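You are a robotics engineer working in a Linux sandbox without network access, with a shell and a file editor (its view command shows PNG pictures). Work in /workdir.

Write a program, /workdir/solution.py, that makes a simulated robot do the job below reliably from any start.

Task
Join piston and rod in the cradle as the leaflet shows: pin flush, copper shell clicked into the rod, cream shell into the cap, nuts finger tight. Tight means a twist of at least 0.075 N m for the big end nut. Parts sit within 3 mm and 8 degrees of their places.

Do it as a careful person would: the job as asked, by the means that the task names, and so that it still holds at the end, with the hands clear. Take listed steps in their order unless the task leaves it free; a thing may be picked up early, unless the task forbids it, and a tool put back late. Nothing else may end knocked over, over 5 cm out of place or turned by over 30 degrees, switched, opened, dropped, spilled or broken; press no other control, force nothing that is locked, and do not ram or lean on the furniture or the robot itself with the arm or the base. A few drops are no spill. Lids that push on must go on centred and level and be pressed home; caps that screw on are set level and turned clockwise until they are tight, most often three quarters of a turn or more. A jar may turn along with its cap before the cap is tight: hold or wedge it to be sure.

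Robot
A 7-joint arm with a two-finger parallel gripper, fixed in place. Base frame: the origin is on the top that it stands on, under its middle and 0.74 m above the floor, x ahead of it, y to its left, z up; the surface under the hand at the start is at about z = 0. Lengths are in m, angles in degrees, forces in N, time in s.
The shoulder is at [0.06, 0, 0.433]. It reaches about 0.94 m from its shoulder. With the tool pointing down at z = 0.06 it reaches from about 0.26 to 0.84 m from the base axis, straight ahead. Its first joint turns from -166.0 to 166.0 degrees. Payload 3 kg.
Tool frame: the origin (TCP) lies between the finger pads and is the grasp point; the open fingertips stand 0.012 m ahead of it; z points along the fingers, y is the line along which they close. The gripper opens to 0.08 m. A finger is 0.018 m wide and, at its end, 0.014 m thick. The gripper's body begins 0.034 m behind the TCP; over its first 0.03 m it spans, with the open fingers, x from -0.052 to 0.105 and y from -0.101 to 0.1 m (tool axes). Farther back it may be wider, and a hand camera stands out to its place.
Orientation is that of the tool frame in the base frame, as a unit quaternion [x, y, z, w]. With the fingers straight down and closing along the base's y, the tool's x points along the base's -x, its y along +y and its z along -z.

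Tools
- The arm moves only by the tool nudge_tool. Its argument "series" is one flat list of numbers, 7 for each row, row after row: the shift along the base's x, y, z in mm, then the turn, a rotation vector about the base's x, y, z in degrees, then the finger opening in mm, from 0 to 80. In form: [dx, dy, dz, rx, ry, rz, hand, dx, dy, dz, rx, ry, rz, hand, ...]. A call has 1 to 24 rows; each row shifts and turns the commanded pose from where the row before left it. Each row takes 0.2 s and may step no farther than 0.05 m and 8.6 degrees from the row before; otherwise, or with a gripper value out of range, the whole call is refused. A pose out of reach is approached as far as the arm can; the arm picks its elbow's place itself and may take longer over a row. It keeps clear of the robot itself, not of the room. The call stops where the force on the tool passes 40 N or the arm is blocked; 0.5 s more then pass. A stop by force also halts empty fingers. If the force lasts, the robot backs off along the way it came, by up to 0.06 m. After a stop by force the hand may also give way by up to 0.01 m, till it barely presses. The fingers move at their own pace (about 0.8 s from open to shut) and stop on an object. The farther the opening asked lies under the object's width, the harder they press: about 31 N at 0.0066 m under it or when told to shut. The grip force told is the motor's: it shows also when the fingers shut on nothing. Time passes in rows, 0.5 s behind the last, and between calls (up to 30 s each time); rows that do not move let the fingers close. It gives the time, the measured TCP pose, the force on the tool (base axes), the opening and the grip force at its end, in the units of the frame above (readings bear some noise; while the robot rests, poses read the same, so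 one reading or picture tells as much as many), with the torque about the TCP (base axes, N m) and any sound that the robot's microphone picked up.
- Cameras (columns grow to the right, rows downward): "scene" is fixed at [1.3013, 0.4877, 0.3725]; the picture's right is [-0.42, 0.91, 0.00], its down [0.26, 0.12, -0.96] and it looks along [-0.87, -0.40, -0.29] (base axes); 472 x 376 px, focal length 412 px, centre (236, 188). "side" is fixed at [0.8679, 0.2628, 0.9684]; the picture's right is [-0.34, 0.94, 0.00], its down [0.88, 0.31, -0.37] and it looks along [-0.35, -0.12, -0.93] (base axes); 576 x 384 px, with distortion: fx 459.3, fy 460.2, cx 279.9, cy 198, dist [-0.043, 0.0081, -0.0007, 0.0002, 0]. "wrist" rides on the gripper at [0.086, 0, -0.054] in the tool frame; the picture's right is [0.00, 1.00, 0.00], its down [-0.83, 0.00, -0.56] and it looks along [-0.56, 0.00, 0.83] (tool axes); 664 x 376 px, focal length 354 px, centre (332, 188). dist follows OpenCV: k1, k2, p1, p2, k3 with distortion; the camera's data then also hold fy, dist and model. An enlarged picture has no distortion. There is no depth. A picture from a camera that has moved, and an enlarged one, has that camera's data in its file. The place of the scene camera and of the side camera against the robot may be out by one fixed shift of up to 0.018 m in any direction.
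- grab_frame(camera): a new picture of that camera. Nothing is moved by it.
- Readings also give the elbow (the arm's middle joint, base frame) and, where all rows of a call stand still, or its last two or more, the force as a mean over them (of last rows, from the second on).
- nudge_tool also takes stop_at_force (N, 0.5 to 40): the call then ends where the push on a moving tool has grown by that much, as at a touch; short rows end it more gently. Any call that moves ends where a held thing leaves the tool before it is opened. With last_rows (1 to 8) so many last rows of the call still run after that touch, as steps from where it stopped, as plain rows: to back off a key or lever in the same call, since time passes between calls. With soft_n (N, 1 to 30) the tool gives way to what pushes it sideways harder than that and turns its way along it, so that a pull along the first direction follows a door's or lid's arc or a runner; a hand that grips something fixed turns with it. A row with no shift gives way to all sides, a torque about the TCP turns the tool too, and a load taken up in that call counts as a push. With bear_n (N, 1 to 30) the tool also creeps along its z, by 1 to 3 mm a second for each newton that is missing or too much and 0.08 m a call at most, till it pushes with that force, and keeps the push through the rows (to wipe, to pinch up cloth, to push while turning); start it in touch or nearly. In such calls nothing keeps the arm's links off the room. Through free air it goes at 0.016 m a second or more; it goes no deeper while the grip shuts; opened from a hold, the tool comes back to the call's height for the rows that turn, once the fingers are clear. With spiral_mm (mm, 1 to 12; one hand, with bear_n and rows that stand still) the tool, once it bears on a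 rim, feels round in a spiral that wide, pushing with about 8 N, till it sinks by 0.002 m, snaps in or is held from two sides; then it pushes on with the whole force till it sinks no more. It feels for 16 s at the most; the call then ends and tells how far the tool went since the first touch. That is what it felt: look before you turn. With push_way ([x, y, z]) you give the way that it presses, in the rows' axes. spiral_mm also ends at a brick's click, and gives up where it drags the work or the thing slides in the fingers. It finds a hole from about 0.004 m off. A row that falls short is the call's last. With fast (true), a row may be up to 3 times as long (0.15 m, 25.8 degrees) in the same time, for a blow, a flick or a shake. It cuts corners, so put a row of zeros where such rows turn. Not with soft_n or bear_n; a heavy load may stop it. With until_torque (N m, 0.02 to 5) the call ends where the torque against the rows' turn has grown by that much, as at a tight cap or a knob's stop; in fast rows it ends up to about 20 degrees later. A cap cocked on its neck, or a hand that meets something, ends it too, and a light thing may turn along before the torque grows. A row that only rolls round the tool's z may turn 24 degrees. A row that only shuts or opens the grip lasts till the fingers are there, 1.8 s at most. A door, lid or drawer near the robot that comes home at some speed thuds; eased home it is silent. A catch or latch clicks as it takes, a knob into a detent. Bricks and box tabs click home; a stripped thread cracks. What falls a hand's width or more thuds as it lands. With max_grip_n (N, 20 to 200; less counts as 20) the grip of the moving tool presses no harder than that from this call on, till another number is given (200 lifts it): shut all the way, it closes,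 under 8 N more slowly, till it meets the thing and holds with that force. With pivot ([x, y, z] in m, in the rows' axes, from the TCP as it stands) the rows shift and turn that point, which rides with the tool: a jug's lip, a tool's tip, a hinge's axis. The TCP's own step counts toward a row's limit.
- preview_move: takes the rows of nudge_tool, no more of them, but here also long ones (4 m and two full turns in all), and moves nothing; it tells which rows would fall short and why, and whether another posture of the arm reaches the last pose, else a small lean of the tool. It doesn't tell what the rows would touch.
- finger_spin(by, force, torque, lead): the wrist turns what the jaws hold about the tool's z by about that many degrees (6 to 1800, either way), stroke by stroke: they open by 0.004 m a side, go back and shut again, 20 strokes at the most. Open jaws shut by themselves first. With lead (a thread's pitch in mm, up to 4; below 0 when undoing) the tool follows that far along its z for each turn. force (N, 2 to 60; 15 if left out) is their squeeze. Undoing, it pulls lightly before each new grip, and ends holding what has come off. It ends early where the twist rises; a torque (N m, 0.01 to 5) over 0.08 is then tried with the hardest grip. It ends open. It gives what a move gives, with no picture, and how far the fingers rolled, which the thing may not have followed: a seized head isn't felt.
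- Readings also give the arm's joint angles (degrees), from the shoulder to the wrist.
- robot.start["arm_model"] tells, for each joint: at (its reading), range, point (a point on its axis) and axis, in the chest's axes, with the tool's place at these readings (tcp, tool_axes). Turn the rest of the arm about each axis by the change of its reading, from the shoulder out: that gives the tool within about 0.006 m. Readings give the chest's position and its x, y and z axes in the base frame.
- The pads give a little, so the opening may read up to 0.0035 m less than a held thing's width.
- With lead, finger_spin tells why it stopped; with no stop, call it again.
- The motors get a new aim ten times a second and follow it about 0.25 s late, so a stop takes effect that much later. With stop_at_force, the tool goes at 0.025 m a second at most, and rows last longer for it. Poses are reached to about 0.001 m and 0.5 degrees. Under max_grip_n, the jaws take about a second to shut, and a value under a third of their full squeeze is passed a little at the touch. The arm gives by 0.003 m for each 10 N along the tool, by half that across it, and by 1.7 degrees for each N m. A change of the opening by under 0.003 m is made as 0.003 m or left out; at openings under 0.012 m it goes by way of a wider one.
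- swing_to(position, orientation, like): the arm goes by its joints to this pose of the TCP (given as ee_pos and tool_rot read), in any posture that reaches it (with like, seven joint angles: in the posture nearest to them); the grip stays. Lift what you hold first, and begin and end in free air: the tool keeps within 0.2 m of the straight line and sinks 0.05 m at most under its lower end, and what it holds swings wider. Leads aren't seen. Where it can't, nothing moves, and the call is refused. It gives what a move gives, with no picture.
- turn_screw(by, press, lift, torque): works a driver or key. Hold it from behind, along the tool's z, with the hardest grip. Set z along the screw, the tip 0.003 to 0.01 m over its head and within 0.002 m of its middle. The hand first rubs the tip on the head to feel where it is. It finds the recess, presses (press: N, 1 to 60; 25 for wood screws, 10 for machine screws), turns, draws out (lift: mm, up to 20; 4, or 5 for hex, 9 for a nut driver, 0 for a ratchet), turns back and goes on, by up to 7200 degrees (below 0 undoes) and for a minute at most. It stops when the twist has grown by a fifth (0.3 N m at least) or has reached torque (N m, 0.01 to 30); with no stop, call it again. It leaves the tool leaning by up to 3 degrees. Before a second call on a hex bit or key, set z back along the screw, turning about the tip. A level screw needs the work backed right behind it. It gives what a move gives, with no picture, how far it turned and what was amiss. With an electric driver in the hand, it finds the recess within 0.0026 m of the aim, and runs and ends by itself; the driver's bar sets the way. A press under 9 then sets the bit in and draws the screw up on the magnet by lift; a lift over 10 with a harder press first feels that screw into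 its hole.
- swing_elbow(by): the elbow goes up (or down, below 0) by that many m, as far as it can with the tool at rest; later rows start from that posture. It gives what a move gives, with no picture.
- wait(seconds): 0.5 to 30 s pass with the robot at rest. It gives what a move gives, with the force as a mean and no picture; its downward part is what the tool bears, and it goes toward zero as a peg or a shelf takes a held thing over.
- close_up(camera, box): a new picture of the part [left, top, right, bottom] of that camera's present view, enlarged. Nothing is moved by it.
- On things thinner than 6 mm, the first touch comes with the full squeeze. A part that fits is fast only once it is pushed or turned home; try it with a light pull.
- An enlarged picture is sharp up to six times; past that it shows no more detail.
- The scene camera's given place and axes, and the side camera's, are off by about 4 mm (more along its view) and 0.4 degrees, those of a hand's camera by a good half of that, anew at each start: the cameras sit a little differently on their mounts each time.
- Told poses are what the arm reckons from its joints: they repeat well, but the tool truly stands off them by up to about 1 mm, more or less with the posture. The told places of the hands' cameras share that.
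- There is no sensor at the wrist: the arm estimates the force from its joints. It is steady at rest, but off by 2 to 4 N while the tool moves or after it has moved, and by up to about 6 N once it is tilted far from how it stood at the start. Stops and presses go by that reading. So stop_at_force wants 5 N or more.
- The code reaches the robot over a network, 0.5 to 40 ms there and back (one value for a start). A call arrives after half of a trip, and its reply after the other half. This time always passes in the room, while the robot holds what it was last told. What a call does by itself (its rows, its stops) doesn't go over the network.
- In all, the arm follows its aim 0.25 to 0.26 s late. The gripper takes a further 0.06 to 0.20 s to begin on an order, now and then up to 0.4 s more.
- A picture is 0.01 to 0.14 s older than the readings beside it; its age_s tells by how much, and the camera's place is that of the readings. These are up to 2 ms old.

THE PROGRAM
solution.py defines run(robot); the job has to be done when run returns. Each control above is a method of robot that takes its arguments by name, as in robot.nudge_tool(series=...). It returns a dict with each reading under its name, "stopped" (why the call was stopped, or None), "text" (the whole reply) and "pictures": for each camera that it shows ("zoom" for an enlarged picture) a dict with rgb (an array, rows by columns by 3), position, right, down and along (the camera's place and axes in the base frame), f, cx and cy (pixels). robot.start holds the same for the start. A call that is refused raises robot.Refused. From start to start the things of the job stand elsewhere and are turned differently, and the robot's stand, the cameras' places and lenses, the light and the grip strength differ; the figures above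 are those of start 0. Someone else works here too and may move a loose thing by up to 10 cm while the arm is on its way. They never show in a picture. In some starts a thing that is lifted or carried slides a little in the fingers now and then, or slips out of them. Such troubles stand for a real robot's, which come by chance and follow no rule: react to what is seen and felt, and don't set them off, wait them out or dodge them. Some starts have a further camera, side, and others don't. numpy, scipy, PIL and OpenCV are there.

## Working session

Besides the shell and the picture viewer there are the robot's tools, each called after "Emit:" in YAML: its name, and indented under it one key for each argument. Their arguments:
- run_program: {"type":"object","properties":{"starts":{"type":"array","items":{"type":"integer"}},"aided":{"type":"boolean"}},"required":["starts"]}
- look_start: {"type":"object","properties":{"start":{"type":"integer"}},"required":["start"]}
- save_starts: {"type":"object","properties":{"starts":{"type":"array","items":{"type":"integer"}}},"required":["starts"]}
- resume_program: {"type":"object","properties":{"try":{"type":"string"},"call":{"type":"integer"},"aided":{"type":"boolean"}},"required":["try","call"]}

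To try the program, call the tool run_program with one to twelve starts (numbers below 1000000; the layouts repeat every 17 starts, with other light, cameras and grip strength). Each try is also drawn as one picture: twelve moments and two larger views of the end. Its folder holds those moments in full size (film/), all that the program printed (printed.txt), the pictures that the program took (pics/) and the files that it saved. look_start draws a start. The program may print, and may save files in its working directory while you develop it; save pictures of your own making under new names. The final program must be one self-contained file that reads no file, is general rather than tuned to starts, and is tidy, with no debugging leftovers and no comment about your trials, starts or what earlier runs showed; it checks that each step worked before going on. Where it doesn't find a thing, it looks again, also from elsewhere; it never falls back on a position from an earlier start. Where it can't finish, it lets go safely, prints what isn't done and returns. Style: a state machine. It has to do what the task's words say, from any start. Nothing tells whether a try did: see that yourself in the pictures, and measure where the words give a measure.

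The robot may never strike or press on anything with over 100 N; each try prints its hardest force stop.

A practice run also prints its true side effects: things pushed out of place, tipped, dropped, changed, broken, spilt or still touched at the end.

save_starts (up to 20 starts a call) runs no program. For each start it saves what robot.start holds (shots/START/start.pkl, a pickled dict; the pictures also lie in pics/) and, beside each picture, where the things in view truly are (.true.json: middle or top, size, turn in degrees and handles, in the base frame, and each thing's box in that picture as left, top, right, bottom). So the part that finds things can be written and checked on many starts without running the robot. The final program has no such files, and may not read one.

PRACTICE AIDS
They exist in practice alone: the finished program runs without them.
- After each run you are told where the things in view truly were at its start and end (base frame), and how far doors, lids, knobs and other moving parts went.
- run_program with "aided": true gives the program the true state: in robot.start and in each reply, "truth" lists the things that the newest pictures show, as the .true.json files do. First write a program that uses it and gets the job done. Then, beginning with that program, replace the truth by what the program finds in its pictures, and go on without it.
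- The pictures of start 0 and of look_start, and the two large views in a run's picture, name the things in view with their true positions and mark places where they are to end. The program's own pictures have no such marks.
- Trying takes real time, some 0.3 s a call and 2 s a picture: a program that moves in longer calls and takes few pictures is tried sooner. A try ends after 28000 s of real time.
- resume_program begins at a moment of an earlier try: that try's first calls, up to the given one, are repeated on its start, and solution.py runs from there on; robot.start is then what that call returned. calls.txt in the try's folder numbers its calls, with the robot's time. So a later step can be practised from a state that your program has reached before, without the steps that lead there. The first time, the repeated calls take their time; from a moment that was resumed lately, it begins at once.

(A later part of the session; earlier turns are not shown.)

```bash
cd /workdir && wc -l src/*.py dev/*.py && cat build.sh
```

```text
   229 src/a_geometry.py
    74 src/b_models.py
   221 src/c_vision.py
   232 src/d_arm.py
   132 src/e_bench.py
    97 src/f_sight.py
   145 src/g_hand.py
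   187 src/h_steps.py
    13 dev/e1.py
    30 dev/e2.py
    31 dev/e3.py
    10 dev/e4.py
    20 dev/e5.py
    96 dev/harness.py
    17 dev/lay.py
    44 dev/mo.py
    13 dev/mont.py
    51 dev/pfit.py
    12 dev/r1.py
    10 dev/r2.py
  1317 dev/sol.py
    18 dev/t1.py
    20 dev/t10.py
    10 dev/t11.py
    15 dev/t12.py
    16 dev/t13.py
    11 dev/t14.py
    13 dev/t15.py
    16 dev/t2.py
    42 dev/t3.py
    25 dev/t4.py
    15 dev/t5.py
    11 dev/t6.py
    21 dev/t7.py
    12 dev/t8.py
    10 dev/t9.py
   113 dev/vis0.py
  3349 total
#!/bin/bash
cd /workdir
cat src/*.py "$@" > solution.py
cat src/*.py > dev/sol.py
```

```bash
cd /workdir && cat src/a_geometry.py src/b_models.py
```

```text
"""Join a piston and its connecting rod in the cradle, as the leaflet shows.

The parts are found and measured by fitting their outlines to pictures of the hand camera.
A state machine then fetches, fits and checks them one after the other.
Poses are 4 x 4 matrices in m; the dimensions of the parts and of the hand are written in mm.
"""
from dataclasses import dataclass
from itertools import product

import cv2
import numpy as np
from scipy.spatial.transform import Rotation

MM = 1e-3
EX, EY, EZ = np.eye(3)


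# ---------------------------------------------------------------------------------- geometry

def pose(p=(0, 0, 0), R=np.eye(3)):
    T = np.eye(4)
    T[:3, :3], T[:3, 3] = R, p
    return T


def shift(x=0.0, y=0.0, z=0.0):
    """A shift given in mm."""
    return pose(np.array([x, y, z]) * MM)


def turn(x=0.0, y=0.0, z=0.0):
    """A turn given as a rotation vector in degrees."""
    return pose(R=Rotation.from_rotvec([x, y, z], degrees=True).as_matrix())


def twist(v):
    """The pose of a small shift (m) and turn (rad)."""
    return pose(v[:3], Rotation.from_rotvec(v[3:]).as_matrix())


def inverse(T):
    return pose(-T[:3, :3].T @ T[:3, 3], T[:3, :3].T)


def apply(T, X):
    return np.asarray(X) @ T[:3, :3].T + T[:3, 3]


def moved(T, by):
    return pose(T[:3, 3] + by, T[:3, :3])


def unit(v):
    return v / np.linalg.norm(v, axis=-1, keepdims=True)


def angle(a, b):
    return np.degrees(np.arccos(np.clip(unit(a) @ unit(b), -1, 1)))


def apart(A, B):
    """How far two poses differ, in mm and in degrees."""
    rotation = Rotation.from_matrix(A[:3, :3].T @ B[:3, :3])
    return np.linalg.norm(A[:3, 3] - B[:3, 3]) / MM, np.degrees(rotation.magnitude())


def aligning(a, b):
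    """The smallest turn that takes the direction a to b."""
    return pose(R=Rotation.align_vectors([b], [a])[0].as_matrix())


class Boxes:
    """Oriented boxes that stand in for things in collision tests."""

    def __init__(self, spans=()):
        spans = np.reshape(spans, (-1, 3, 2)) * MM
        self.half = (spans[..., 1] - spans[..., 0]) / 2
        self.frames = np.reshape([pose(c) for c in spans.mean(2)], (-1, 4, 4))

    @classmethod
    def of(cls, frames, half):
        boxes = cls()
        boxes.frames, boxes.half = frames, half
        return boxes

    def at(self, T):
        return Boxes.of(T @ self.frames, self.half)

    def grown(self, by):
        return Boxes.of(self.frames, self.half + by * MM)

    def __add__(self, other):
        return Boxes.of(np.concatenate([self.frames, other.frames]), np.concatenate([self.half, other.half]))

    def gap(self, poses, other):
        """For each pose of these boxes, how far (mm, at least) they stay from the other boxes."""
        frames = np.reshape(poses, (-1, 1, 4, 4)) @ self.frames
        back = other.frames[:, :3, :3].transpose(0, 2, 1)
        R = back @ frames[:, :, None, :3, :3]
        t = (back @ (frames[:, :, None, :3, 3] - other.frames[:, :3, 3])[..., None])[..., 0]
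        a, b = np.broadcast_to(self.half[:, None], t.shape), np.broadcast_to(other.half, t.shape)
        gaps = (np.abs(t) - b - (np.abs(R) @ a[..., None])[..., 0]).max(-1)
        near = gaps < 0.04
        R, t, a, b = R[near], t[near], a[near], b[near]
        own = R.transpose(0, 2, 1)
        axes = np.concatenate([own] + [np.cross(own, e) for e in np.eye(3)], 1)
        length = np.linalg.norm(axes, axis=2)
        reach = np.abs(axes @ R) @ a[..., None] + np.abs(axes) @ b[..., None]
        along = (np.abs(axes @ t[..., None]) - reach)[..., 0] / np.maximum(length, 1e-3)
        gaps[near] = np.maximum(gaps[near], np.where(length > 1e-3, along, -1).max(1))
        return gaps.min((1, 2), initial=1.0) / MM

    def block(self, eye, points):
        """Which of the points a box hides from the eye."""
        axes = self.frames[:, :3, :3]
        origin = ((eye - self.frames[:, None, :3, 3]) @ axes)
        way = (points - eye) @ axes + 1e-12
        low, high = (-self.half[:, None] - origin) / way, (self.half[:, None] - origin) / way
        enter, leave = np.minimum(low, high).max(2), np.maximum(low, high).min(2)
        return ((enter < leave) & (enter < 1) & (leave > 0)).any(0)


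def loft(rings, hollow=False):
    """A solid through rings of points; a hollow one leads from the last ring back to the first."""
    rings = np.asarray(rings, float)
    k, n = rings.shape[:2]
    faces = [[i * n + j, i * n + (j + 1) % n, (i + 1) % k * n + (j + 1) % n, (i + 1) % k * n + j]
             for i in range(k if hollow else k - 1) for j in range(n)]
    if not hollow:
        faces += [list(range(n))[::-1], list(range((k - 1) * n, k * n))]
    return rings.reshape(-1, 3) * MM, faces


def prism(outline, z0, z1):
    return loft([[(x, y, z) for x, y in outline] for z in (z0, z1)])


def block(x0, x1, y0, y1, z0, z1):
    return prism([(x0, y0), (x1, y0), (x1, y1), (x0, y1)], z0, z1)


def lathe(profile, hollow=False, n=32):
    a = np.arange(n) * 2 * np.pi / n
    return loft([np.c_[r * np.cos(a), r * np.sin(a), np.full(n, z)] for r, z in profile], hollow)


def tube(r0, r1, z0, z1, n=32):
    return lathe([(r0, z0), (r1, z0), (r1, z1), (r0, z1)], True, n)


def arc(r0, r1, z0, z1, start, end, n=17):
    section = [(r0, z0), (r1, z0), (r1, z1), (r0, z1)]
    return loft([[(r * np.cos(a), r * np.sin(a), z) for r, z in section]
                 for a in np.radians(np.linspace(start, end, n))])


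def rounded_square(half, radius):
    corners = enumerate([(1, 1), (-1, 1), (-1, -1), (1, -1)])
    return [(sx * (half - radius) + radius * np.cos(a), sy * (half - radius) + radius * np.sin(a))
            for q, (sx, sy) in corners for a in np.linspace(q, q + 1, 4) * np.pi / 2]


def put(T, solid):
    return apply(T, solid[0]), solid[1]


def twice(*solids):
    """The solids and their copies, turned half round about z."""
    return [put(turn(z=a), solid) for solid in solids for a in (0, 180)]


class Shape:
    """A thing made of solids, with the outline that it shows to a camera."""

    def __init__(self, solids):
        triangles, edges, normals, first = [], [], [], 0
        for corners, faces in solids:
            areas = np.array([np.cross(corners[f], corners[np.roll(f, -1)]).sum(0) for f in faces])
            outward = int(np.sign(sum(n @ corners[f[0]] for n, f in zip(areas, faces))))
            sides = {}
            for normal, face in zip(outward * unit(areas), faces):
                face = [first + i for i in face]
                triangles += [[face[0], *face[i:i + 2]][::outward] for i in range(1, len(face) - 1)]
                for ends in zip(face, face[1:] + face[:1]):
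                    sides.setdefault(tuple(sorted(ends)), []).append(normal)
            edges += sides
            normals += sides.values()
            first += len(corners)
        self.corners = np.vstack([corners for corners, _ in solids])
        self.triangles, self.edges = self.corners[np.array(triangles)], self.corners[np.array(edges)]
        self.normals = np.array(normals)
        self.sharp = (self.normals[:, 0] * self.normals[:, 1]).sum(1) < 0.8
        self.boxes = Boxes([np.c_[corners.min(0), corners.max(0)] / MM for corners, _ in solids])
        self.middle = (self.corners.min(0) + self.corners.max(0)) / 2
        self.radius = np.linalg.norm(self.corners - self.middle, axis=1).max()
        self.sketches = {}

    def hides(self, eye, points):
        """Which of the points lie behind or inside this shape, seen from the eye."""
        a, b, c = (self.triangles - eye).transpose(1, 0, 2)
        normal = np.cross(b - a, c - a)
        height = (normal * a).sum(1)
        a, b, c, normal, height = (v[height < 0].astype(np.float32) for v in (a, b, c, normal, height))
        rays = (points - eye - 0.3 * MM * unit(points - eye)).astype(np.float32)
        hit = rays @ normal.T < height
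        for p, q in ((a, b), (b, c), (c, a)):
            hit &= rays @ np.cross(p, q).T <= 0
        return hit.any(1)

    def outline(self, eye, count, creases=True):
        """Points on the rims and creases that the eye sees, and the edges' directions there."""
        front = np.einsum('eij,ej->ei', self.normals, eye - self.edges[:, 0]) > 0
        shown = (front[:, 0] != front[:, 1]) | (creases & self.sharp & front.any(1))
        start, end = self.edges[shown].transpose(1, 0, 2)
        sight = unit(start - eye)
        seen_length = np.linalg.norm(np.cross(end - start, sight), axis=1) + 1e-9
        total = np.cumsum(seen_length)
        marks = (np.arange(count) + 0.5) * total[-1] / count
        k = np.searchsorted(total, marks)
        points = end[k] + ((total[k] - marks) / seen_length[k])[:, None] * (start[k] - end[k])
        seen = ~self.hides(eye, points)
        return points[seen], unit(end - start)[k[seen]]

    def sketch(self, eye):
        """A coarse outline, shared by nearby places of the eye."""
        key = tuple(np.round(unit(eye - self.middle) * 7))
        if key not in self.sketches:
            self.sketches[key] = self.outline(self.middle + unit(np.array(key)) * 0.25, 200)
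        return self.sketches[key]


# ------------------------------------------------------------------------------------ models
# The cradle's frame has its origin on the table under the cup, x along the board and y toward
# the post. A part's frame has x along its bore and z upward, as the part sits in the cradle.

BORE = turn(*[120 / np.sqrt(3)] * 3)            # lays a solid of revolution along x
BOARD_TOP, PLATE_TOP, CUP_FLOOR = 12.0, 24.0, 45.8
PIN_HEIGHT, ROD_LENGTH, STUD_Y, STUD_TOP = 25.6, 104.8, 29.5, 134.2
CAP_HEIGHT, NUT_HEIGHT, PIN_LENGTH = 19.6, 13.4, 54.0
ROD_LEAN = 7.0
PISTON_SEAT = shift(z=CUP_FLOOR)
ROD_SEAT = shift(z=CUP_FLOOR + PIN_HEIGHT) @ turn(x=-ROD_LEAN)

CRADLE = Shape([
    loft([[(x, y, z) for x, y in rounded_square(half, 7)] for half, z in [(80, 12), (80, 23.2), (79, 24.2)]]),
    block(-55, 55, -75, -60.8, 24.2, 24.3),
    lathe([(37.8, 45), (37.8, 53.9), (32.9, 53.9), (32, 52), (32, CUP_FLOOR)]),
    block(-11.8, 11.8, 56, 73.6, 24.2, 160.3),
    put(ROD_SEAT, block(-16.9, 16.9, 37.3, 48.3, 83.3, 99)),
    *[put(ROD_SEAT, prism([(s * 10.5, 37.3), (s * 10.5, 31), (s * 12.5, 28.6), (s * 15, 28.6), (s * 16.9, 31),
                           (s * 16.9, 37.3)], 83.3, 99)) for s in (1, -1)]])
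PISTON = Shape([
    lathe([(30.8, 0.5), (30.8, 11.6)]),
    *twice(arc(27.9, 31, 11.6, 47.1, 46, 134, 11),
           put(shift(z=PIN_HEIGHT) @ BORE, tube(8.2, 12.45, 11.3, 26.3)),
           block(18, 20.9, 11, 22, 11.6, 35.6), block(18, 20.9, -22, -11, 11.6, 35.6))])
ROD = Shape([
    put(BORE, tube(8.7, 12.3, -9.85, 9.85)),
    put(BORE, prism([(-8.5, 9), (8.5, 9), (14.45, 81), (-14.45, 81)], -6.5, 6.5)),
    put(shift(z=ROD_LENGTH) @ BORE, arc(21.65, 27.6, -10, 10, 180, 360)),
    *twice(block(-10, 10, 21.8, 36.5, 87.3, ROD_LENGTH),
           put(shift(y=STUD_Y), lathe([(3.7, ROD_LENGTH), (3.7, STUD_TOP - 1), (2.7, STUD_TOP)], n=16)))])
PIN = Shape([put(BORE, tube(4.3, 7.9, -26.8, 26.8))])
SHELL = Shape([put(BORE, arc(19.5, 21.5, -9.82, 9.82, 180, 360))])
CAP = Shape([
    put(BORE, arc(21.65, 27.6, -10, 10, 0, 180)),
    block(-10, 10, -11.9, 11.9, 25, 29.3),
    *twice(block(-10, 10, 21.8, 37.4, 0, CAP_HEIGHT))])
NUT = Shape([lathe([(7.5, -5.7), (7.5, 5.7)], n=6), tube(4.3, 6.3, -NUT_HEIGHT / 2, NUT_HEIGHT / 2, 24)])

# The furniture of the job in the cradle's frame. The leaflet is allowed any place behind the board.
TABLE = Boxes([[-600, 600, -235, 420, -100, 0]])
BOARD = Boxes([[-310, 310, -170, 130, 0, BOARD_TOP]])
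RAILS = Boxes([[-310, -296, -160, 120, 12, 25], [296, 310, -160, 120, 12, 25]])
CHOCKS = Boxes([[215, 245, -4, 3, 12, 17], [215, 245, 17, 24, 12, 17]])
FIXTURE = (Boxes([[-80, 80, -80, 80, 12, 24.5], [-12, 12, 56, 74, 24, 161]])
           + sum((Boxes([[-38, 38, -16, 16, 24, 54]]).at(turn(z=a)) for a in (0, 45, 90, 135)), Boxes())
           + Boxes([[-17, 17, 37.3, 49, 83, 100], [-17, -10.5, 28, 38, 83, 100],
                    [10.5, 17, 28, 38, 83, 100]]).at(ROD_SEAT))
BOLTS = Boxes([[x - 7, x + 7, y - 7, y + 7, 24, 30] for x in (-69, 69) for y in (-69, 69)])
LEAFLET = Boxes([[-330, 330, 0, 330, -150, 0]]).at(shift(y=152) @ turn(x=54))

# The robot's stand and column in the base frame, and the hand in the tool's frame.
STAND = Boxes([[-210, 152, -132, 217, 68, 102], [-80, 130, -70, 70, 100, 520], [-200, -120, 150, 230, 100, 1200]])
HAND = Boxes([[-21, 21, -103, 103, -65, -34], [-32, 32, -104, 104, -112, -65], [-54, -30, -17, 17, -83, -42],
              [72, 108, -20, 20, -86, -48], [28, 80, -10, 10, -104, -74]])
WRIST = sum((Boxes([[-47, 47, -33, 33, -290, -110]]).at(turn(z=a)) for a in (0, 90)),
            Boxes([[-42, 42, -95, 108, -152, -110]]))
MOUNT = shift(85.7, 0, -54.8) @ turn(y=-34.24) @ turn(z=90)


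def fingers(opening):
    """The boxes of both fingers at an opening in mm."""
    parts = [(6, 14.2, 8, 12), (8.9, 14.2, -5.5, 9.5), (10.5, 19, -14, -5.5), (10.5, 25, -34, -14)]
    finger = Boxes([[-half, half, opening / 2, opening / 2 + thick, z0, z1] for half, thick, z0, z1 in parts])
    return finger + finger.at(turn(z=180))


def fingertips(opening):
    """The shape of both fingertips, which tells where the camera sits on its mount."""
    side = [(8.8, -5.5), (8.8, 8.6), (7.9, 10.5), (6, 11.8), (-6, 11.8), (-7.9, 10.5), (-8.8, 8.6), (-8.8, -5.5)]
    return Shape(twice(*[loft([[(x, opening / 2 + y, z) for x, z in side] for y in ends])
                         for ends in [(0, 9.3), (9.3, 14.2)]]))
```

```bash
cd /workdir && cat src/c_vision.py src/d_arm.py
```

```text
# ------------------------------------------------------------------------------------ vision

class View:
    """A picture with its camera's pose and the edges that it shows."""
    BINS = 12

    def __init__(self, picture, correction=np.eye(4)):
        axes = np.c_[picture['right'], picture['down'], picture['along']]
        self.told = pose(picture['position'], Rotation.from_matrix(axes).as_matrix())
        self.pose = self.told @ correction
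        self.f, self.centre = picture['f'], np.array([picture['cx'], picture['cy']]) - 0.5
        self.rgb = np.asarray(picture['rgb'])
        self.size = np.array(self.rgb.shape[1::-1])
        self.tone = cv2.GaussianBlur(np.log(self.rgb.astype(np.float32) + 20), (0, 0), 1.0)
        self.hand = Boxes()
        dx, dy = (cv2.Sobel(self.tone, cv2.CV_32F, *order) / 8 for order in ((1, 0), (0, 1)))
        channel = np.argmax(dx ** 2 + dy ** 2, 2)[..., None]
        dx, dy = (np.take_along_axis(d, channel, 2)[..., 0] for d in (dx, dy))
        self.slope = np.hypot(dx, dy)
        self.noise = max(float(np.median(self.slope)), 0.003)
        self.edges = cv2.Canny(np.int16(dx * 1e4), np.int16(dy * 1e4), self.noise * 2.5e4,
                               self.noise * 4.5e4, L2gradient=True) > 0
        facing = np.arctan2(dy, dx)
        self.distance = np.array([
            cv2.distanceTransform(np.uint8(~self.edges | (np.abs(np.sin(facing - a)) > 0.3)), cv2.DIST_L2, 3)
            for a in np.arange(self.BINS) * np.pi / self.BINS])

    @property
    def eye(self):
        return self.pose[:3, 3]

    def project(self, points):
        local = (points - self.eye) @ self.pose[:3, :3]
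        return self.centre + self.f * local[..., :2] / np.maximum(local[..., 2:], 1e-3)

    def on_plane(self, pixels, height):
        """Where the rays of some pixels meet a level plane."""
        flat = (np.asarray(pixels) - self.centre) / self.f
        rays = np.concatenate([flat, np.ones_like(flat[..., :1])], -1) @ self.pose[:3, :3].T
        return self.eye + rays * (height - self.eye[2]) / np.minimum(rays[..., 2:], -1e-3)

    def scale(self, point):
        """Pixels for each mm at a point."""
        return self.f * MM / max((point - self.eye) @ self.pose[:3, 2], 0.02)

    def inside(self, pixels):
        return ((pixels > 3) & (pixels < self.size - 4)).all(-1)

    def trace(self, points, directions):
        """The pixels of points on edges, and the edges' normals in the picture."""
        pixels = self.project(points)
        along = self.project(points + 1e-4 * directions) - pixels
        return pixels, unit(along[:, ::-1] * [1, -1] + 1e-12)

    def bins(self, normals):
        return np.round(np.arctan2(normals[:, 1], normals[:, 0]) * self.BINS / np.pi).astype(int) % self.BINS

    def visible(self, shape, T, others=(), count=500, creases=True):
        """The outline of a shape, in its own frame, as far as nothing hides it in this view."""
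        points, directions = shape.outline(apply(inverse(T), self.eye), count, creases)
        world = apply(T, points)
        seen = self.inside(self.project(world)) & ~self.hand.at(self.pose).block(self.eye, world)
        for other, place in others:
            back = inverse(place)
            seen &= ~other.hides(apply(back, self.eye), apply(back, world))
        return points[seen], directions[seen]

    def search(self, pixels, normals, reach):
        """How far along its normal the likeliest edge lies from each pixel, and how clear it is."""
        steps = np.arange(-int(2 * reach) - 3, int(2 * reach) + 4)
        profile = 0
        for aside in (-1.5, 0, 1.5):
            start = pixels + aside * normals[:, ::-1] * [1, -1]
            at = (start[:, None] + steps[:, None] * normals[:, None]).astype(np.float32)
            profile = profile + cv2.remap(self.tone, at, None, cv2.INTER_LINEAR, None, cv2.BORDER_REPLICATE) / 3
        slope = np.abs(profile[:, 2:] - profile[:, :-2]).max(2) / 2
        before, here, after = slope[:, :-2], slope[:, 1:-1], slope[:, 2:]
        clarity = np.clip((here / self.noise - 2) / 6, 0, 1) * ((here > before) & (here >= after))
        offset = steps[2:-2] + 0.5 * (before - after) / np.minimum(before - 2 * here + after, -1e-9)
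        likely = np.sqrt(clarity) * here ** 0.25 * np.exp(-0.5 * (steps[2:-2] / reach) ** 2)
        best = np.arange(len(pixels)), likely.argmax(1)
        return np.where(clarity[best] > 0, offset[best], 0), clarity[best]


def agreement(shape, T, views, others=()):
    """The share of a shape's visible outline that lies on edges of the pictures."""
    found = []
    for view in views:
        points, directions = view.visible(shape, T, others)
        pixels, normals = view.trace(apply(T, points), directions @ T[:3, :3].T)
        x, y = np.round(pixels).astype(int).T
        slack = max(1.5, 0.35 * view.scale(apply(T, shape.middle)))
        found += list(view.distance[view.bins(normals), y, x] <= slack)
    return np.sum(found) / max(len(found), 60 * len(views))


def edge_equations(view, T, outline, reach):
    """Weighted equations for the twist of a pose that brings an outline onto a picture's edges."""
    points, directions = outline
    world = apply(T, points)
    pixels, normals = view.trace(world, directions @ T[:3, :3].T)
    scale = view.scale(world.mean(0))
    reach = max(reach * scale, 1.5)
    offset, clarity = view.search(pixels, normals, reach)
    local = (world - view.eye) @ view.pose[:3, :3]
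    pull = np.c_[normals, -(normals * local[:, :2]).sum(1) / local[:, 2]] * view.f / local[:, 2:]
    pull = pull @ view.pose[:3, :3].T
    weight = np.sqrt(clarity) / (1 + (offset / (0.6 * reach)) ** 2) / (1.0 + 0.3 * scale + 0.3 * reach)
    return world, pull * weight[:, None], offset * weight


def twist_rows(T, world, pull):
    """How a twist of the frame T moves points along their pull."""
    pull, arm = pull @ T[:3, :3], (world - T[:3, 3]) @ T[:3, :3]
    return np.c_[pull, np.cross(arm, pull)]


def spread(mm, degrees):
    """Standard deviations of a twist."""
    return np.r_[np.broadcast_to(mm, 3) * MM, np.radians(np.broadcast_to(degrees, 3))]


def refine(shape, T, views, doubt, reaches=(2, 1.2, 0.7, 0.4, 0.25), others=(), anchors=(), sway=0.3, about=None):
    """Fit the pose of a shape to pictures, from a guess with the given doubt about a frame of the shape.

    Each view may stand off its pose by about sway mm; anchors, things with known poses, tell how.
    Returns the pose; the views' poses are corrected in place.
    """
    deviation = np.r_[doubt, np.full(3 * len(views), sway * MM + 1e-9)]
    about = pose(shape.middle) if about is None else about
    state, guess, eyes = np.zeros(len(deviation)), T, [view.eye.copy() for view in views]
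    for reach in reaches:
        things = [(shape, T), *anchors]
        outlines = [[view.visible(*thing, [*others, *things[:k], *things[k + 1:]], creases=reach < 0.8)
                     for k, thing in enumerate(things)] for view in views]
        for _ in range(2):
            normal, right = np.diag(deviation ** -2), -state / deviation ** 2
            for i, view in enumerate(views):
                for k, outline in enumerate(outlines[i]):
                    if len(outline[0]) < 8:
                        continue
                    place = things[k][1] if k else T
                    world, pull, offset = edge_equations(view, place, outline, min(reach, 1.0) if k else reach)
                    rows = np.zeros((len(pull), len(state)))
                    rows[:, 6 + 3 * i:9 + 3 * i] = -pull
                    if k == 0:
                        rows[:, :6] = twist_rows(T @ about, world, pull)
                    normal, right = normal + rows.T @ rows, right + rows.T @ offset
            state = state + np.linalg.solve(normal, right)
            T = guess @ about @ twist(state[:6]) @ inverse(about)
            for i, view in enumerate(views):
                view.pose = pose(eyes[i] + state[6 + 3 * i:9 + 3 * i], view.pose[:3, :3])
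    return T


def match(shape, guesses, view, radius, slack, level=True):
    """Slide each guessed pose over the picture by up to radius mm, on its level or across the view.

    Returns pairs of score and pose, the best first.
    """
    scale = view.scale(apply(guesses[0], shape.middle))
    slack = max(slack * scale, 1.5)
    stride, span = max(int(slack), 1), int(radius * scale)
    steps = np.arange(-(span // stride), span // stride + 1) * stride
    pad = span + 1
    merit = np.pad(np.uint8(255 * np.exp(-0.5 * (view.distance / slack) ** 2)), [(0, 0), (pad, pad), (pad, pad)])
    slides = (steps[:, None] * merit.shape[2] + steps).ravel()
    results = []
    for T in guesses:
        eye = apply(inverse(T), view.eye)
        points, directions = shape.sketch(eye) if len(guesses) > 80 else view.visible(shape, T, count=300)
        pixels, normals = view.trace(apply(T, points), directions @ T[:3, :3].T)
        seen = view.inside(pixels)
        x, y = np.round(pixels[seen]).astype(int).T + pad
        cells = np.ravel_multi_index((view.bins(normals[seen]), y, x), merit.shape)
        scores = merit.ravel()[cells[:, None] + slides].sum(0) / (255 * max(seen.sum(), 0.7 * len(seen), 60))
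        slide = steps[list(divmod(scores.argmax(), len(steps)))][::-1]
        middle = apply(T, shape.middle)
        if level:
            found = view.on_plane(view.project(middle) + slide, middle[2])
        else:
            found = middle + view.pose[:3, :2] @ slide * MM / view.scale(middle)
        results.append((scores.max(), moved(T, found - middle)))
    return sorted(results, key=lambda result: -result[0])


def calibrate(cradle, views, finger_view, tips):
    """Fit the camera's error on its mount and the cradle's pose to pictures of the cradle and the fingertips."""
    finger_view.pose = finger_view.told = MOUNT
    finger_view.hand = Boxes()
    sights = [(finger_view, tips, np.eye(4))] + [(view, CRADLE, cradle) for view in views]
    slides = [T[:3, 3] - match(shape, [T], view, 14, 1.0, level=False)[0][1][:3, 3] for view, shape, T in sights]
    state = np.r_[np.zeros(12), np.ravel(slides)]
    deviation = np.r_[spread(3, 0.25), spread([20, 20, 1], [0.03, 0.03, 5]),
                      np.repeat([0.02] + [0.5] * len(views), 3) * MM]
    for reach in (1.5, 1.5, 1.5, 1, 1, 1, 0.7, 0.5, 0.3, 0.3):
        correction, place = twist(state[:6]), cradle @ twist(state[6:12])
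        normal, right = np.diag(deviation ** -2), -state / deviation ** 2
        for i, (view, shape, T) in enumerate(sights):
            own, T = slice(12 + 3 * i, 15 + 3 * i), place if i else T
            view.pose = moved(view.told @ correction, state[own])
            world, pull, offset = edge_equations(view, T, view.visible(shape, T, (), 900, reach < 0.8), reach)
            rows = np.zeros((len(pull), len(state)))
            rows[:, :6], rows[:, own] = -twist_rows(view.pose, world, pull), -pull
            if i:
                rows[:, 6:12] = twist_rows(T, world, pull)
            normal, right = normal + rows.T @ rows, right + rows.T @ offset
        state = state + np.linalg.solve(normal, right)
    return twist(state[:6]), cradle @ twist(state[6:12])


def green_spots(view, count=3):
    """The places at the height of the cradle's plate that are greenest against their surroundings."""
    green = view.tone[..., 1] - view.tone[..., 0]
    width = 50 * view.scale(view.on_plane(view.centre, 0))
    contrast = cv2.GaussianBlur(green, (0, 0), width) - cv2.GaussianBlur(green, (0, 0), 2 * width)
    rows, columns = np.nonzero(contrast == cv2.dilate(contrast, np.ones((31, 31))))
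    best = np.argsort(-contrast[rows, columns])[:count]
    return view.on_plane(np.c_[columns, rows][best], PLATE_TOP * MM) * [1, 1, 0]


# --------------------------------------------------------------------------------------- arm

class Setback(Exception):
    """A step did not work out and has to be looked at again."""


class Kinematics:
    """The arm's geometry, for choosing postures before it moves."""
    READY = np.radians([0, 10, 0, 125, 0, 55, -45])

    def __init__(self, start):
        model, chest = start['arm_model'], np.array(start['chest position'])
        self.rest, self.limits = np.radians(model['at']), np.radians(model['range'])
        self.points, self.axes = np.array(model['point']) + chest, unit(np.array(model['axis']))
        self.tool = pose(np.array(model['tcp']) + chest,
                         Rotation.from_matrix(np.transpose(model['tool_axes'])).as_matrix())
        self.limits = self.limits + np.radians([3, -3])
        self.limits[1, 0] = np.radians(-60)
        self.limits[2] = np.radians([-75, 75])
        self.limits[3, 0] = np.radians(30)
        elbow, wrist = self.points[3], self.points[5]
        along = unit(wrist - elbow)
        across = unit(self.axes[5] - along * (along @ self.axes[5]))
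        forearm = pose(wrist, np.c_[np.cross(across, along), across, along])
        self.forearm = Boxes([[-55, 55, -60, 125, -200, 50], [-65, 65, -65, 65, -400, -200]]).at(forearm)

    def chain(self, q):
        """The motion of each link away from the rest posture, for an array of postures."""
        links, T = [], np.eye(4)
        for angles, axis, point in zip((q - self.rest).T, self.axes, self.points):
            K = np.cross(np.eye(3), axis)
            joint = np.tile(np.eye(4), (len(q), 1, 1))
            joint[:, :3, :3] += np.sin(angles)[:, None, None] * K + (1 - np.cos(angles))[:, None, None] * K @ K
            joint[:, :3, 3] = point - joint[:, :3, :3] @ point
            T = T @ joint
            links.append(T)
        return np.stack(links, 1)

    def tools(self, q):
        return self.chain(np.asarray(q))[:, -1] @ self.tool

    def strain(self, q):
        """How awkward postures are: near a limit, with the elbow aside or the wrist straight."""
        room = np.degrees(np.minimum(q - self.limits[:, 0], self.limits[:, 1] - q))
        return (2 * np.exp(-room / [10, 10, 10, 5, 10, 10, 12]).sum(1) + 0.5 * q[:, 2] ** 2 + 0.05 * q[:, 4] ** 2
                + np.exp(-(q[:, 5] + np.radians(10)).clip(0) / 0.3))

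    def solve(self, targets, q, ease=0.15):
        """Postures that reach the targets, starting from q, and which of them do."""
        targets, q = np.reshape(targets, (-1, 4, 4)), np.array(q, float).reshape(-1, 7)
        for round_ in range(45):
            links = self.chain(q)
            tool = links[:, -1] @ self.tool
            spin = Rotation.from_matrix(targets[:, :3, :3] @ tool[:, :3, :3].transpose(0, 2, 1)).as_rotvec()
            error = np.c_[targets[:, :3, 3] - tool[:, :3, 3], 0.3 * spin]
            axes = (links[..., :3, :3] @ self.axes[..., None])[..., 0]
            points = (links[..., :3, :3] @ self.points[..., None])[..., 0] + links[..., :3, 3]
            J = np.concatenate([np.cross(axes, tool[:, None, :3, 3] - points), 0.3 * axes], 2)
            relief = np.zeros_like(q)
            if round_ < 35:
                base = self.strain(q)
                relief = ease * np.transpose([(base - self.strain(q + 1e-3 * e)) / 1e-3 for e in np.eye(7)])
                relief = relief.clip(-0.2, 0.2)
            rest = error - (relief[:, None] @ J)[:, 0]
            step = relief + (J @ np.linalg.solve(J.transpose(0, 2, 1) @ J + 3e-4 * np.eye(6), rest[..., None]))[..., 0]
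            q = np.clip(q + step / np.maximum(np.abs(step).max(1, keepdims=True) / 0.4, 1), *self.limits.T)
        return q, np.linalg.norm(error, axis=1) < 1 * MM

    def postures(self, targets, obstacles):
        """The least awkward clear posture for each target, and its strain (infinite if there is none)."""
        targets = np.reshape(targets, (-1, 4, 4))
        wrists = np.radians([(0, -150), (0, 30), (90, -120), (-90, -120), (90, 0), (-90, 60)])
        seeds = np.tile(self.READY, (len(targets), len(wrists), 1))
        seeds[..., 0] = np.arctan2(targets[:, 1, 3], targets[:, 0, 3] - self.points[0, 0])[:, None]
        seeds[..., [4, 6]] = wrists
        q, reached = self.solve(np.repeat(targets, len(wrists), 0), seeds)
        reached[reached] = self.clear(q[reached], obstacles, 10)
        strain = np.where(reached, self.strain(q), np.inf).reshape(len(targets), -1)
        best = np.arange(len(targets)), strain.argmin(1)
        return q.reshape(seeds.shape)[best], strain[best]

    def clear(self, q, obstacles, margin=0):
        """Whether the forearm keeps off the obstacles and the hand off the forearm."""
        if not len(q):
            return np.zeros(0, bool)
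        links = self.chain(q)
        hand = np.linalg.inv(links[:, 4]) @ links[:, 6] @ self.tool
        return (self.forearm.gap(links[:, 4], obstacles) > margin) & (HAND.gap(hand, self.forearm) > margin)


class Arm:
    """The robot's moves and pictures, in poses."""

    def __init__(self, robot):
        self.robot = robot
        self.kinematics = Kinematics(robot.start)
        self.correction = np.eye(4)
        self.grip = 80.0
        self.sounds = ''
        self.read(robot.start)
        self.aim = self.pose

    def read(self, reply):
        self.reply = reply
        self.pose = pose(reply['ee_pos'], Rotation.from_quat(reply['tool_rot']).as_matrix())
        self.q = np.radians(reply['joint angles'])
        self.opening = reply['opening'] / MM
        self.force = np.array(reply['force'])
        self.sounds += ' '.join(line for line in reply['text'].lower().splitlines() if 'sound' in line or 'heard' in line)
        return reply

    def call(self, name, **arguments):
        try:
            return self.read(getattr(self.robot, name)(**arguments))
        except self.robot.Refused as refusal:
            raise Setback(f'{name} was refused: {refusal}')

    def go(self, *targets, step=20, **options):
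        """Move straight through the targets, by step mm a row; returns whether nothing stopped the arm."""
        rows, corners = [], [self.aim, *targets]
        for last, target in zip(corners, targets):
            way = (target[:3, 3] - last[:3, 3]) / MM
            spin = Rotation.from_matrix(target[:3, :3] @ last[:3, :3].T).as_rotvec(degrees=True)
            count = int(max(np.linalg.norm(way) / step, np.linalg.norm(spin) / 6)) + 1
            rows += [[*way / count, *spin / count, self.grip]] * count
        for first in range(0, len(rows), 24):
            self.call('nudge_tool', series=np.ravel(rows[first:first + 24]).tolist(), **options)
            if self.reply['stopped']:
                break
        arrived = not self.reply['stopped'] and apart(self.pose, targets[-1])[0] < 6
        self.aim = targets[-1] if arrived else self.pose
        if len(targets) == 1 and 'line' in (self.reply['stopped'] or ''):
            along = unit(way + 1e-9)
            self.aim = moved(corners[0], along * (along @ (self.pose - corners[0])[:3, 3]))
        return arrived

    def glide(self, *targets, **options):
        """Move straight through what should be free air."""
        arrived = self.go(*targets, **options)
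        if not self.reply['stopped'] and apart(self.pose, targets[-1])[0] > 0.9:
            self.aim = self.pose
            arrived = self.go(targets[-1], **options)
        if not arrived:
            raise Setback(f'the arm was held up: {self.reply["stopped"]}')

    def set_grip(self, opening, **options):
        self.grip = float(np.clip(opening, 0, 80))
        self.call('nudge_tool', series=[0, 0, 0, 0, 0, 0, self.grip], **options)

    def swing(self, target, q):
        self.call('swing_to', position=target[:3, 3].tolist(), like=np.degrees(q).tolist(),
                  orientation=Rotation.from_matrix(target[:3, :3]).as_quat().tolist())
        arrived = not self.reply['stopped'] and apart(self.pose, target)[0] < 6
        self.aim = target if arrived else self.pose
        if not arrived:
            raise Setback(f'the arm was held up: {self.reply["stopped"]}')

    def route(self, goal, obstacles, load):
        """The postures along the lowest clear way to a goal posture: up, across and down."""
        arm = self.kinematics
        body = HAND + WRIST + fingers(self.opening) + load
        ends = arm.tools([self.q, goal])
        end_gaps = body.gap(ends, obstacles)
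        for margin, backward, height in product((25, 10, 4), (0, 0.05), (0, 0.1, 0.15, 0.2, 0.25, 0.3, 0.36, 0.43)):
            lifted = [T @ pose([0, 0, -backward]) for T in ends]
            lifted = [moved(T, EZ * max(height - T[2, 3], 0)) for T in lifted]
            vias, reached = arm.solve(lifted, [self.q, goal], ease=0.03 if height else 0)
            stops = [self.q]
            for q in [*vias[reached], goal]:
                bend = np.abs((q - stops[-1]) * [1, 1, 1, 1, 0.7, 0.7, 0.3]).max()
                stops += list(np.linspace(stops[-1], q, int(np.ceil(bend / 0.8 - 0.02)) + 1)[1:])
            way = np.vstack([goal] + [np.linspace(a, b, int(np.abs(b - a).max() / 0.04) + 2)
                                      for a, b in zip(stops, stops[1:])])
            tools = arm.tools(way)
            travelled = np.linalg.norm(tools[:, None, :3, 3] - ends[:, :3, 3], axis=2) / MM
            needed = np.minimum(end_gaps - 1 + 0.1 * travelled, margin).min(1)
            if (body.gap(tools, obstacles) > needed).all() and arm.clear(way[travelled.min(1) > 15], obstacles).all():
                return stops[1:-1]
        raise Setback('there is no clear way for the arm')

    def travel(self, target, goal, obstacles, load=Boxes()):
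        """Take the tool, and the load that it holds, to a pose and posture without touching anything."""
        for q in self.route(goal, obstacles, load):
            self.swing(self.kinematics.tools([q])[0], q)
        self.swing(target, goal)

    def travel_to_best(self, targets, costs, obstacles):
        """Go to the cheapest of some poses that the arm can reach; returns its index."""
        targets, costs = np.array(targets), np.array(costs, float)
        costs[(HAND + WRIST + fingers(self.opening)).gap(targets, obstacles) < 12] = np.inf
        short = np.argsort(costs)[:min(np.isfinite(costs).sum(), 200)]
        if len(short):
            q, strain = self.kinematics.postures(targets[short], obstacles)
            total = costs[short] + strain + 0.25 * np.abs((q - self.q) * [1, 1, 1, 1, 1, 1, 0.5]).sum(1)
            for k in np.argsort(total)[:min(np.isfinite(total).sum(), 3)]:
                try:
                    self.travel(targets[short[k]], q[k], obstacles)
                    return short[k]
                except Setback:
                    if self.reply['stopped']:
                        raise
        raise Setback('the arm cannot get to a place to look from')

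    @property
    def mount(self):
        return MOUNT @ self.correction

    def picture(self, middle=None, radius=0.0):
        """A view of the hand camera, enlarged on a sphere if one is given."""
        lens = self.robot.start['pictures']['wrist']
        size = np.array(lens['rgb'].shape[1::-1])
        box = np.r_[0, 0, size]
        if middle is not None:
            local = apply(inverse(self.pose @ self.mount), middle)
            half = size / 2 * np.clip(2 * lens['f'] * radius / max(local[2], 0.02) / size[1], 1 / 6, 1)
            centre = np.clip([lens['cx'], lens['cy']] + lens['f'] * local[:2] / max(local[2], 0.02), half, size - half)
            box = np.round(np.r_[centre - half, centre + half])
        if box[2] - box[0] > 0.9 * size[0]:
            picture = self.robot.grab_frame(camera='wrist')['pictures']['wrist']
        else:
            picture = self.robot.close_up(camera='wrist', box=[int(edge) for edge in box])['pictures']['zoom']
        view = View(picture, self.correction)
        view.tool = self.pose
        view.hand = fingers(self.opening).grown(0.4).at(inverse(self.mount))
        return view

    def camera_at(self, target, distance, heading, dip):
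        """The tool's pose that points the camera at a target, along a heading and downward by dip degrees."""
        camera = pose(target) @ turn(z=heading) @ turn(y=90 + dip) @ turn(z=90) @ shift(z=-distance)
        return camera @ inverse(self.mount)
```

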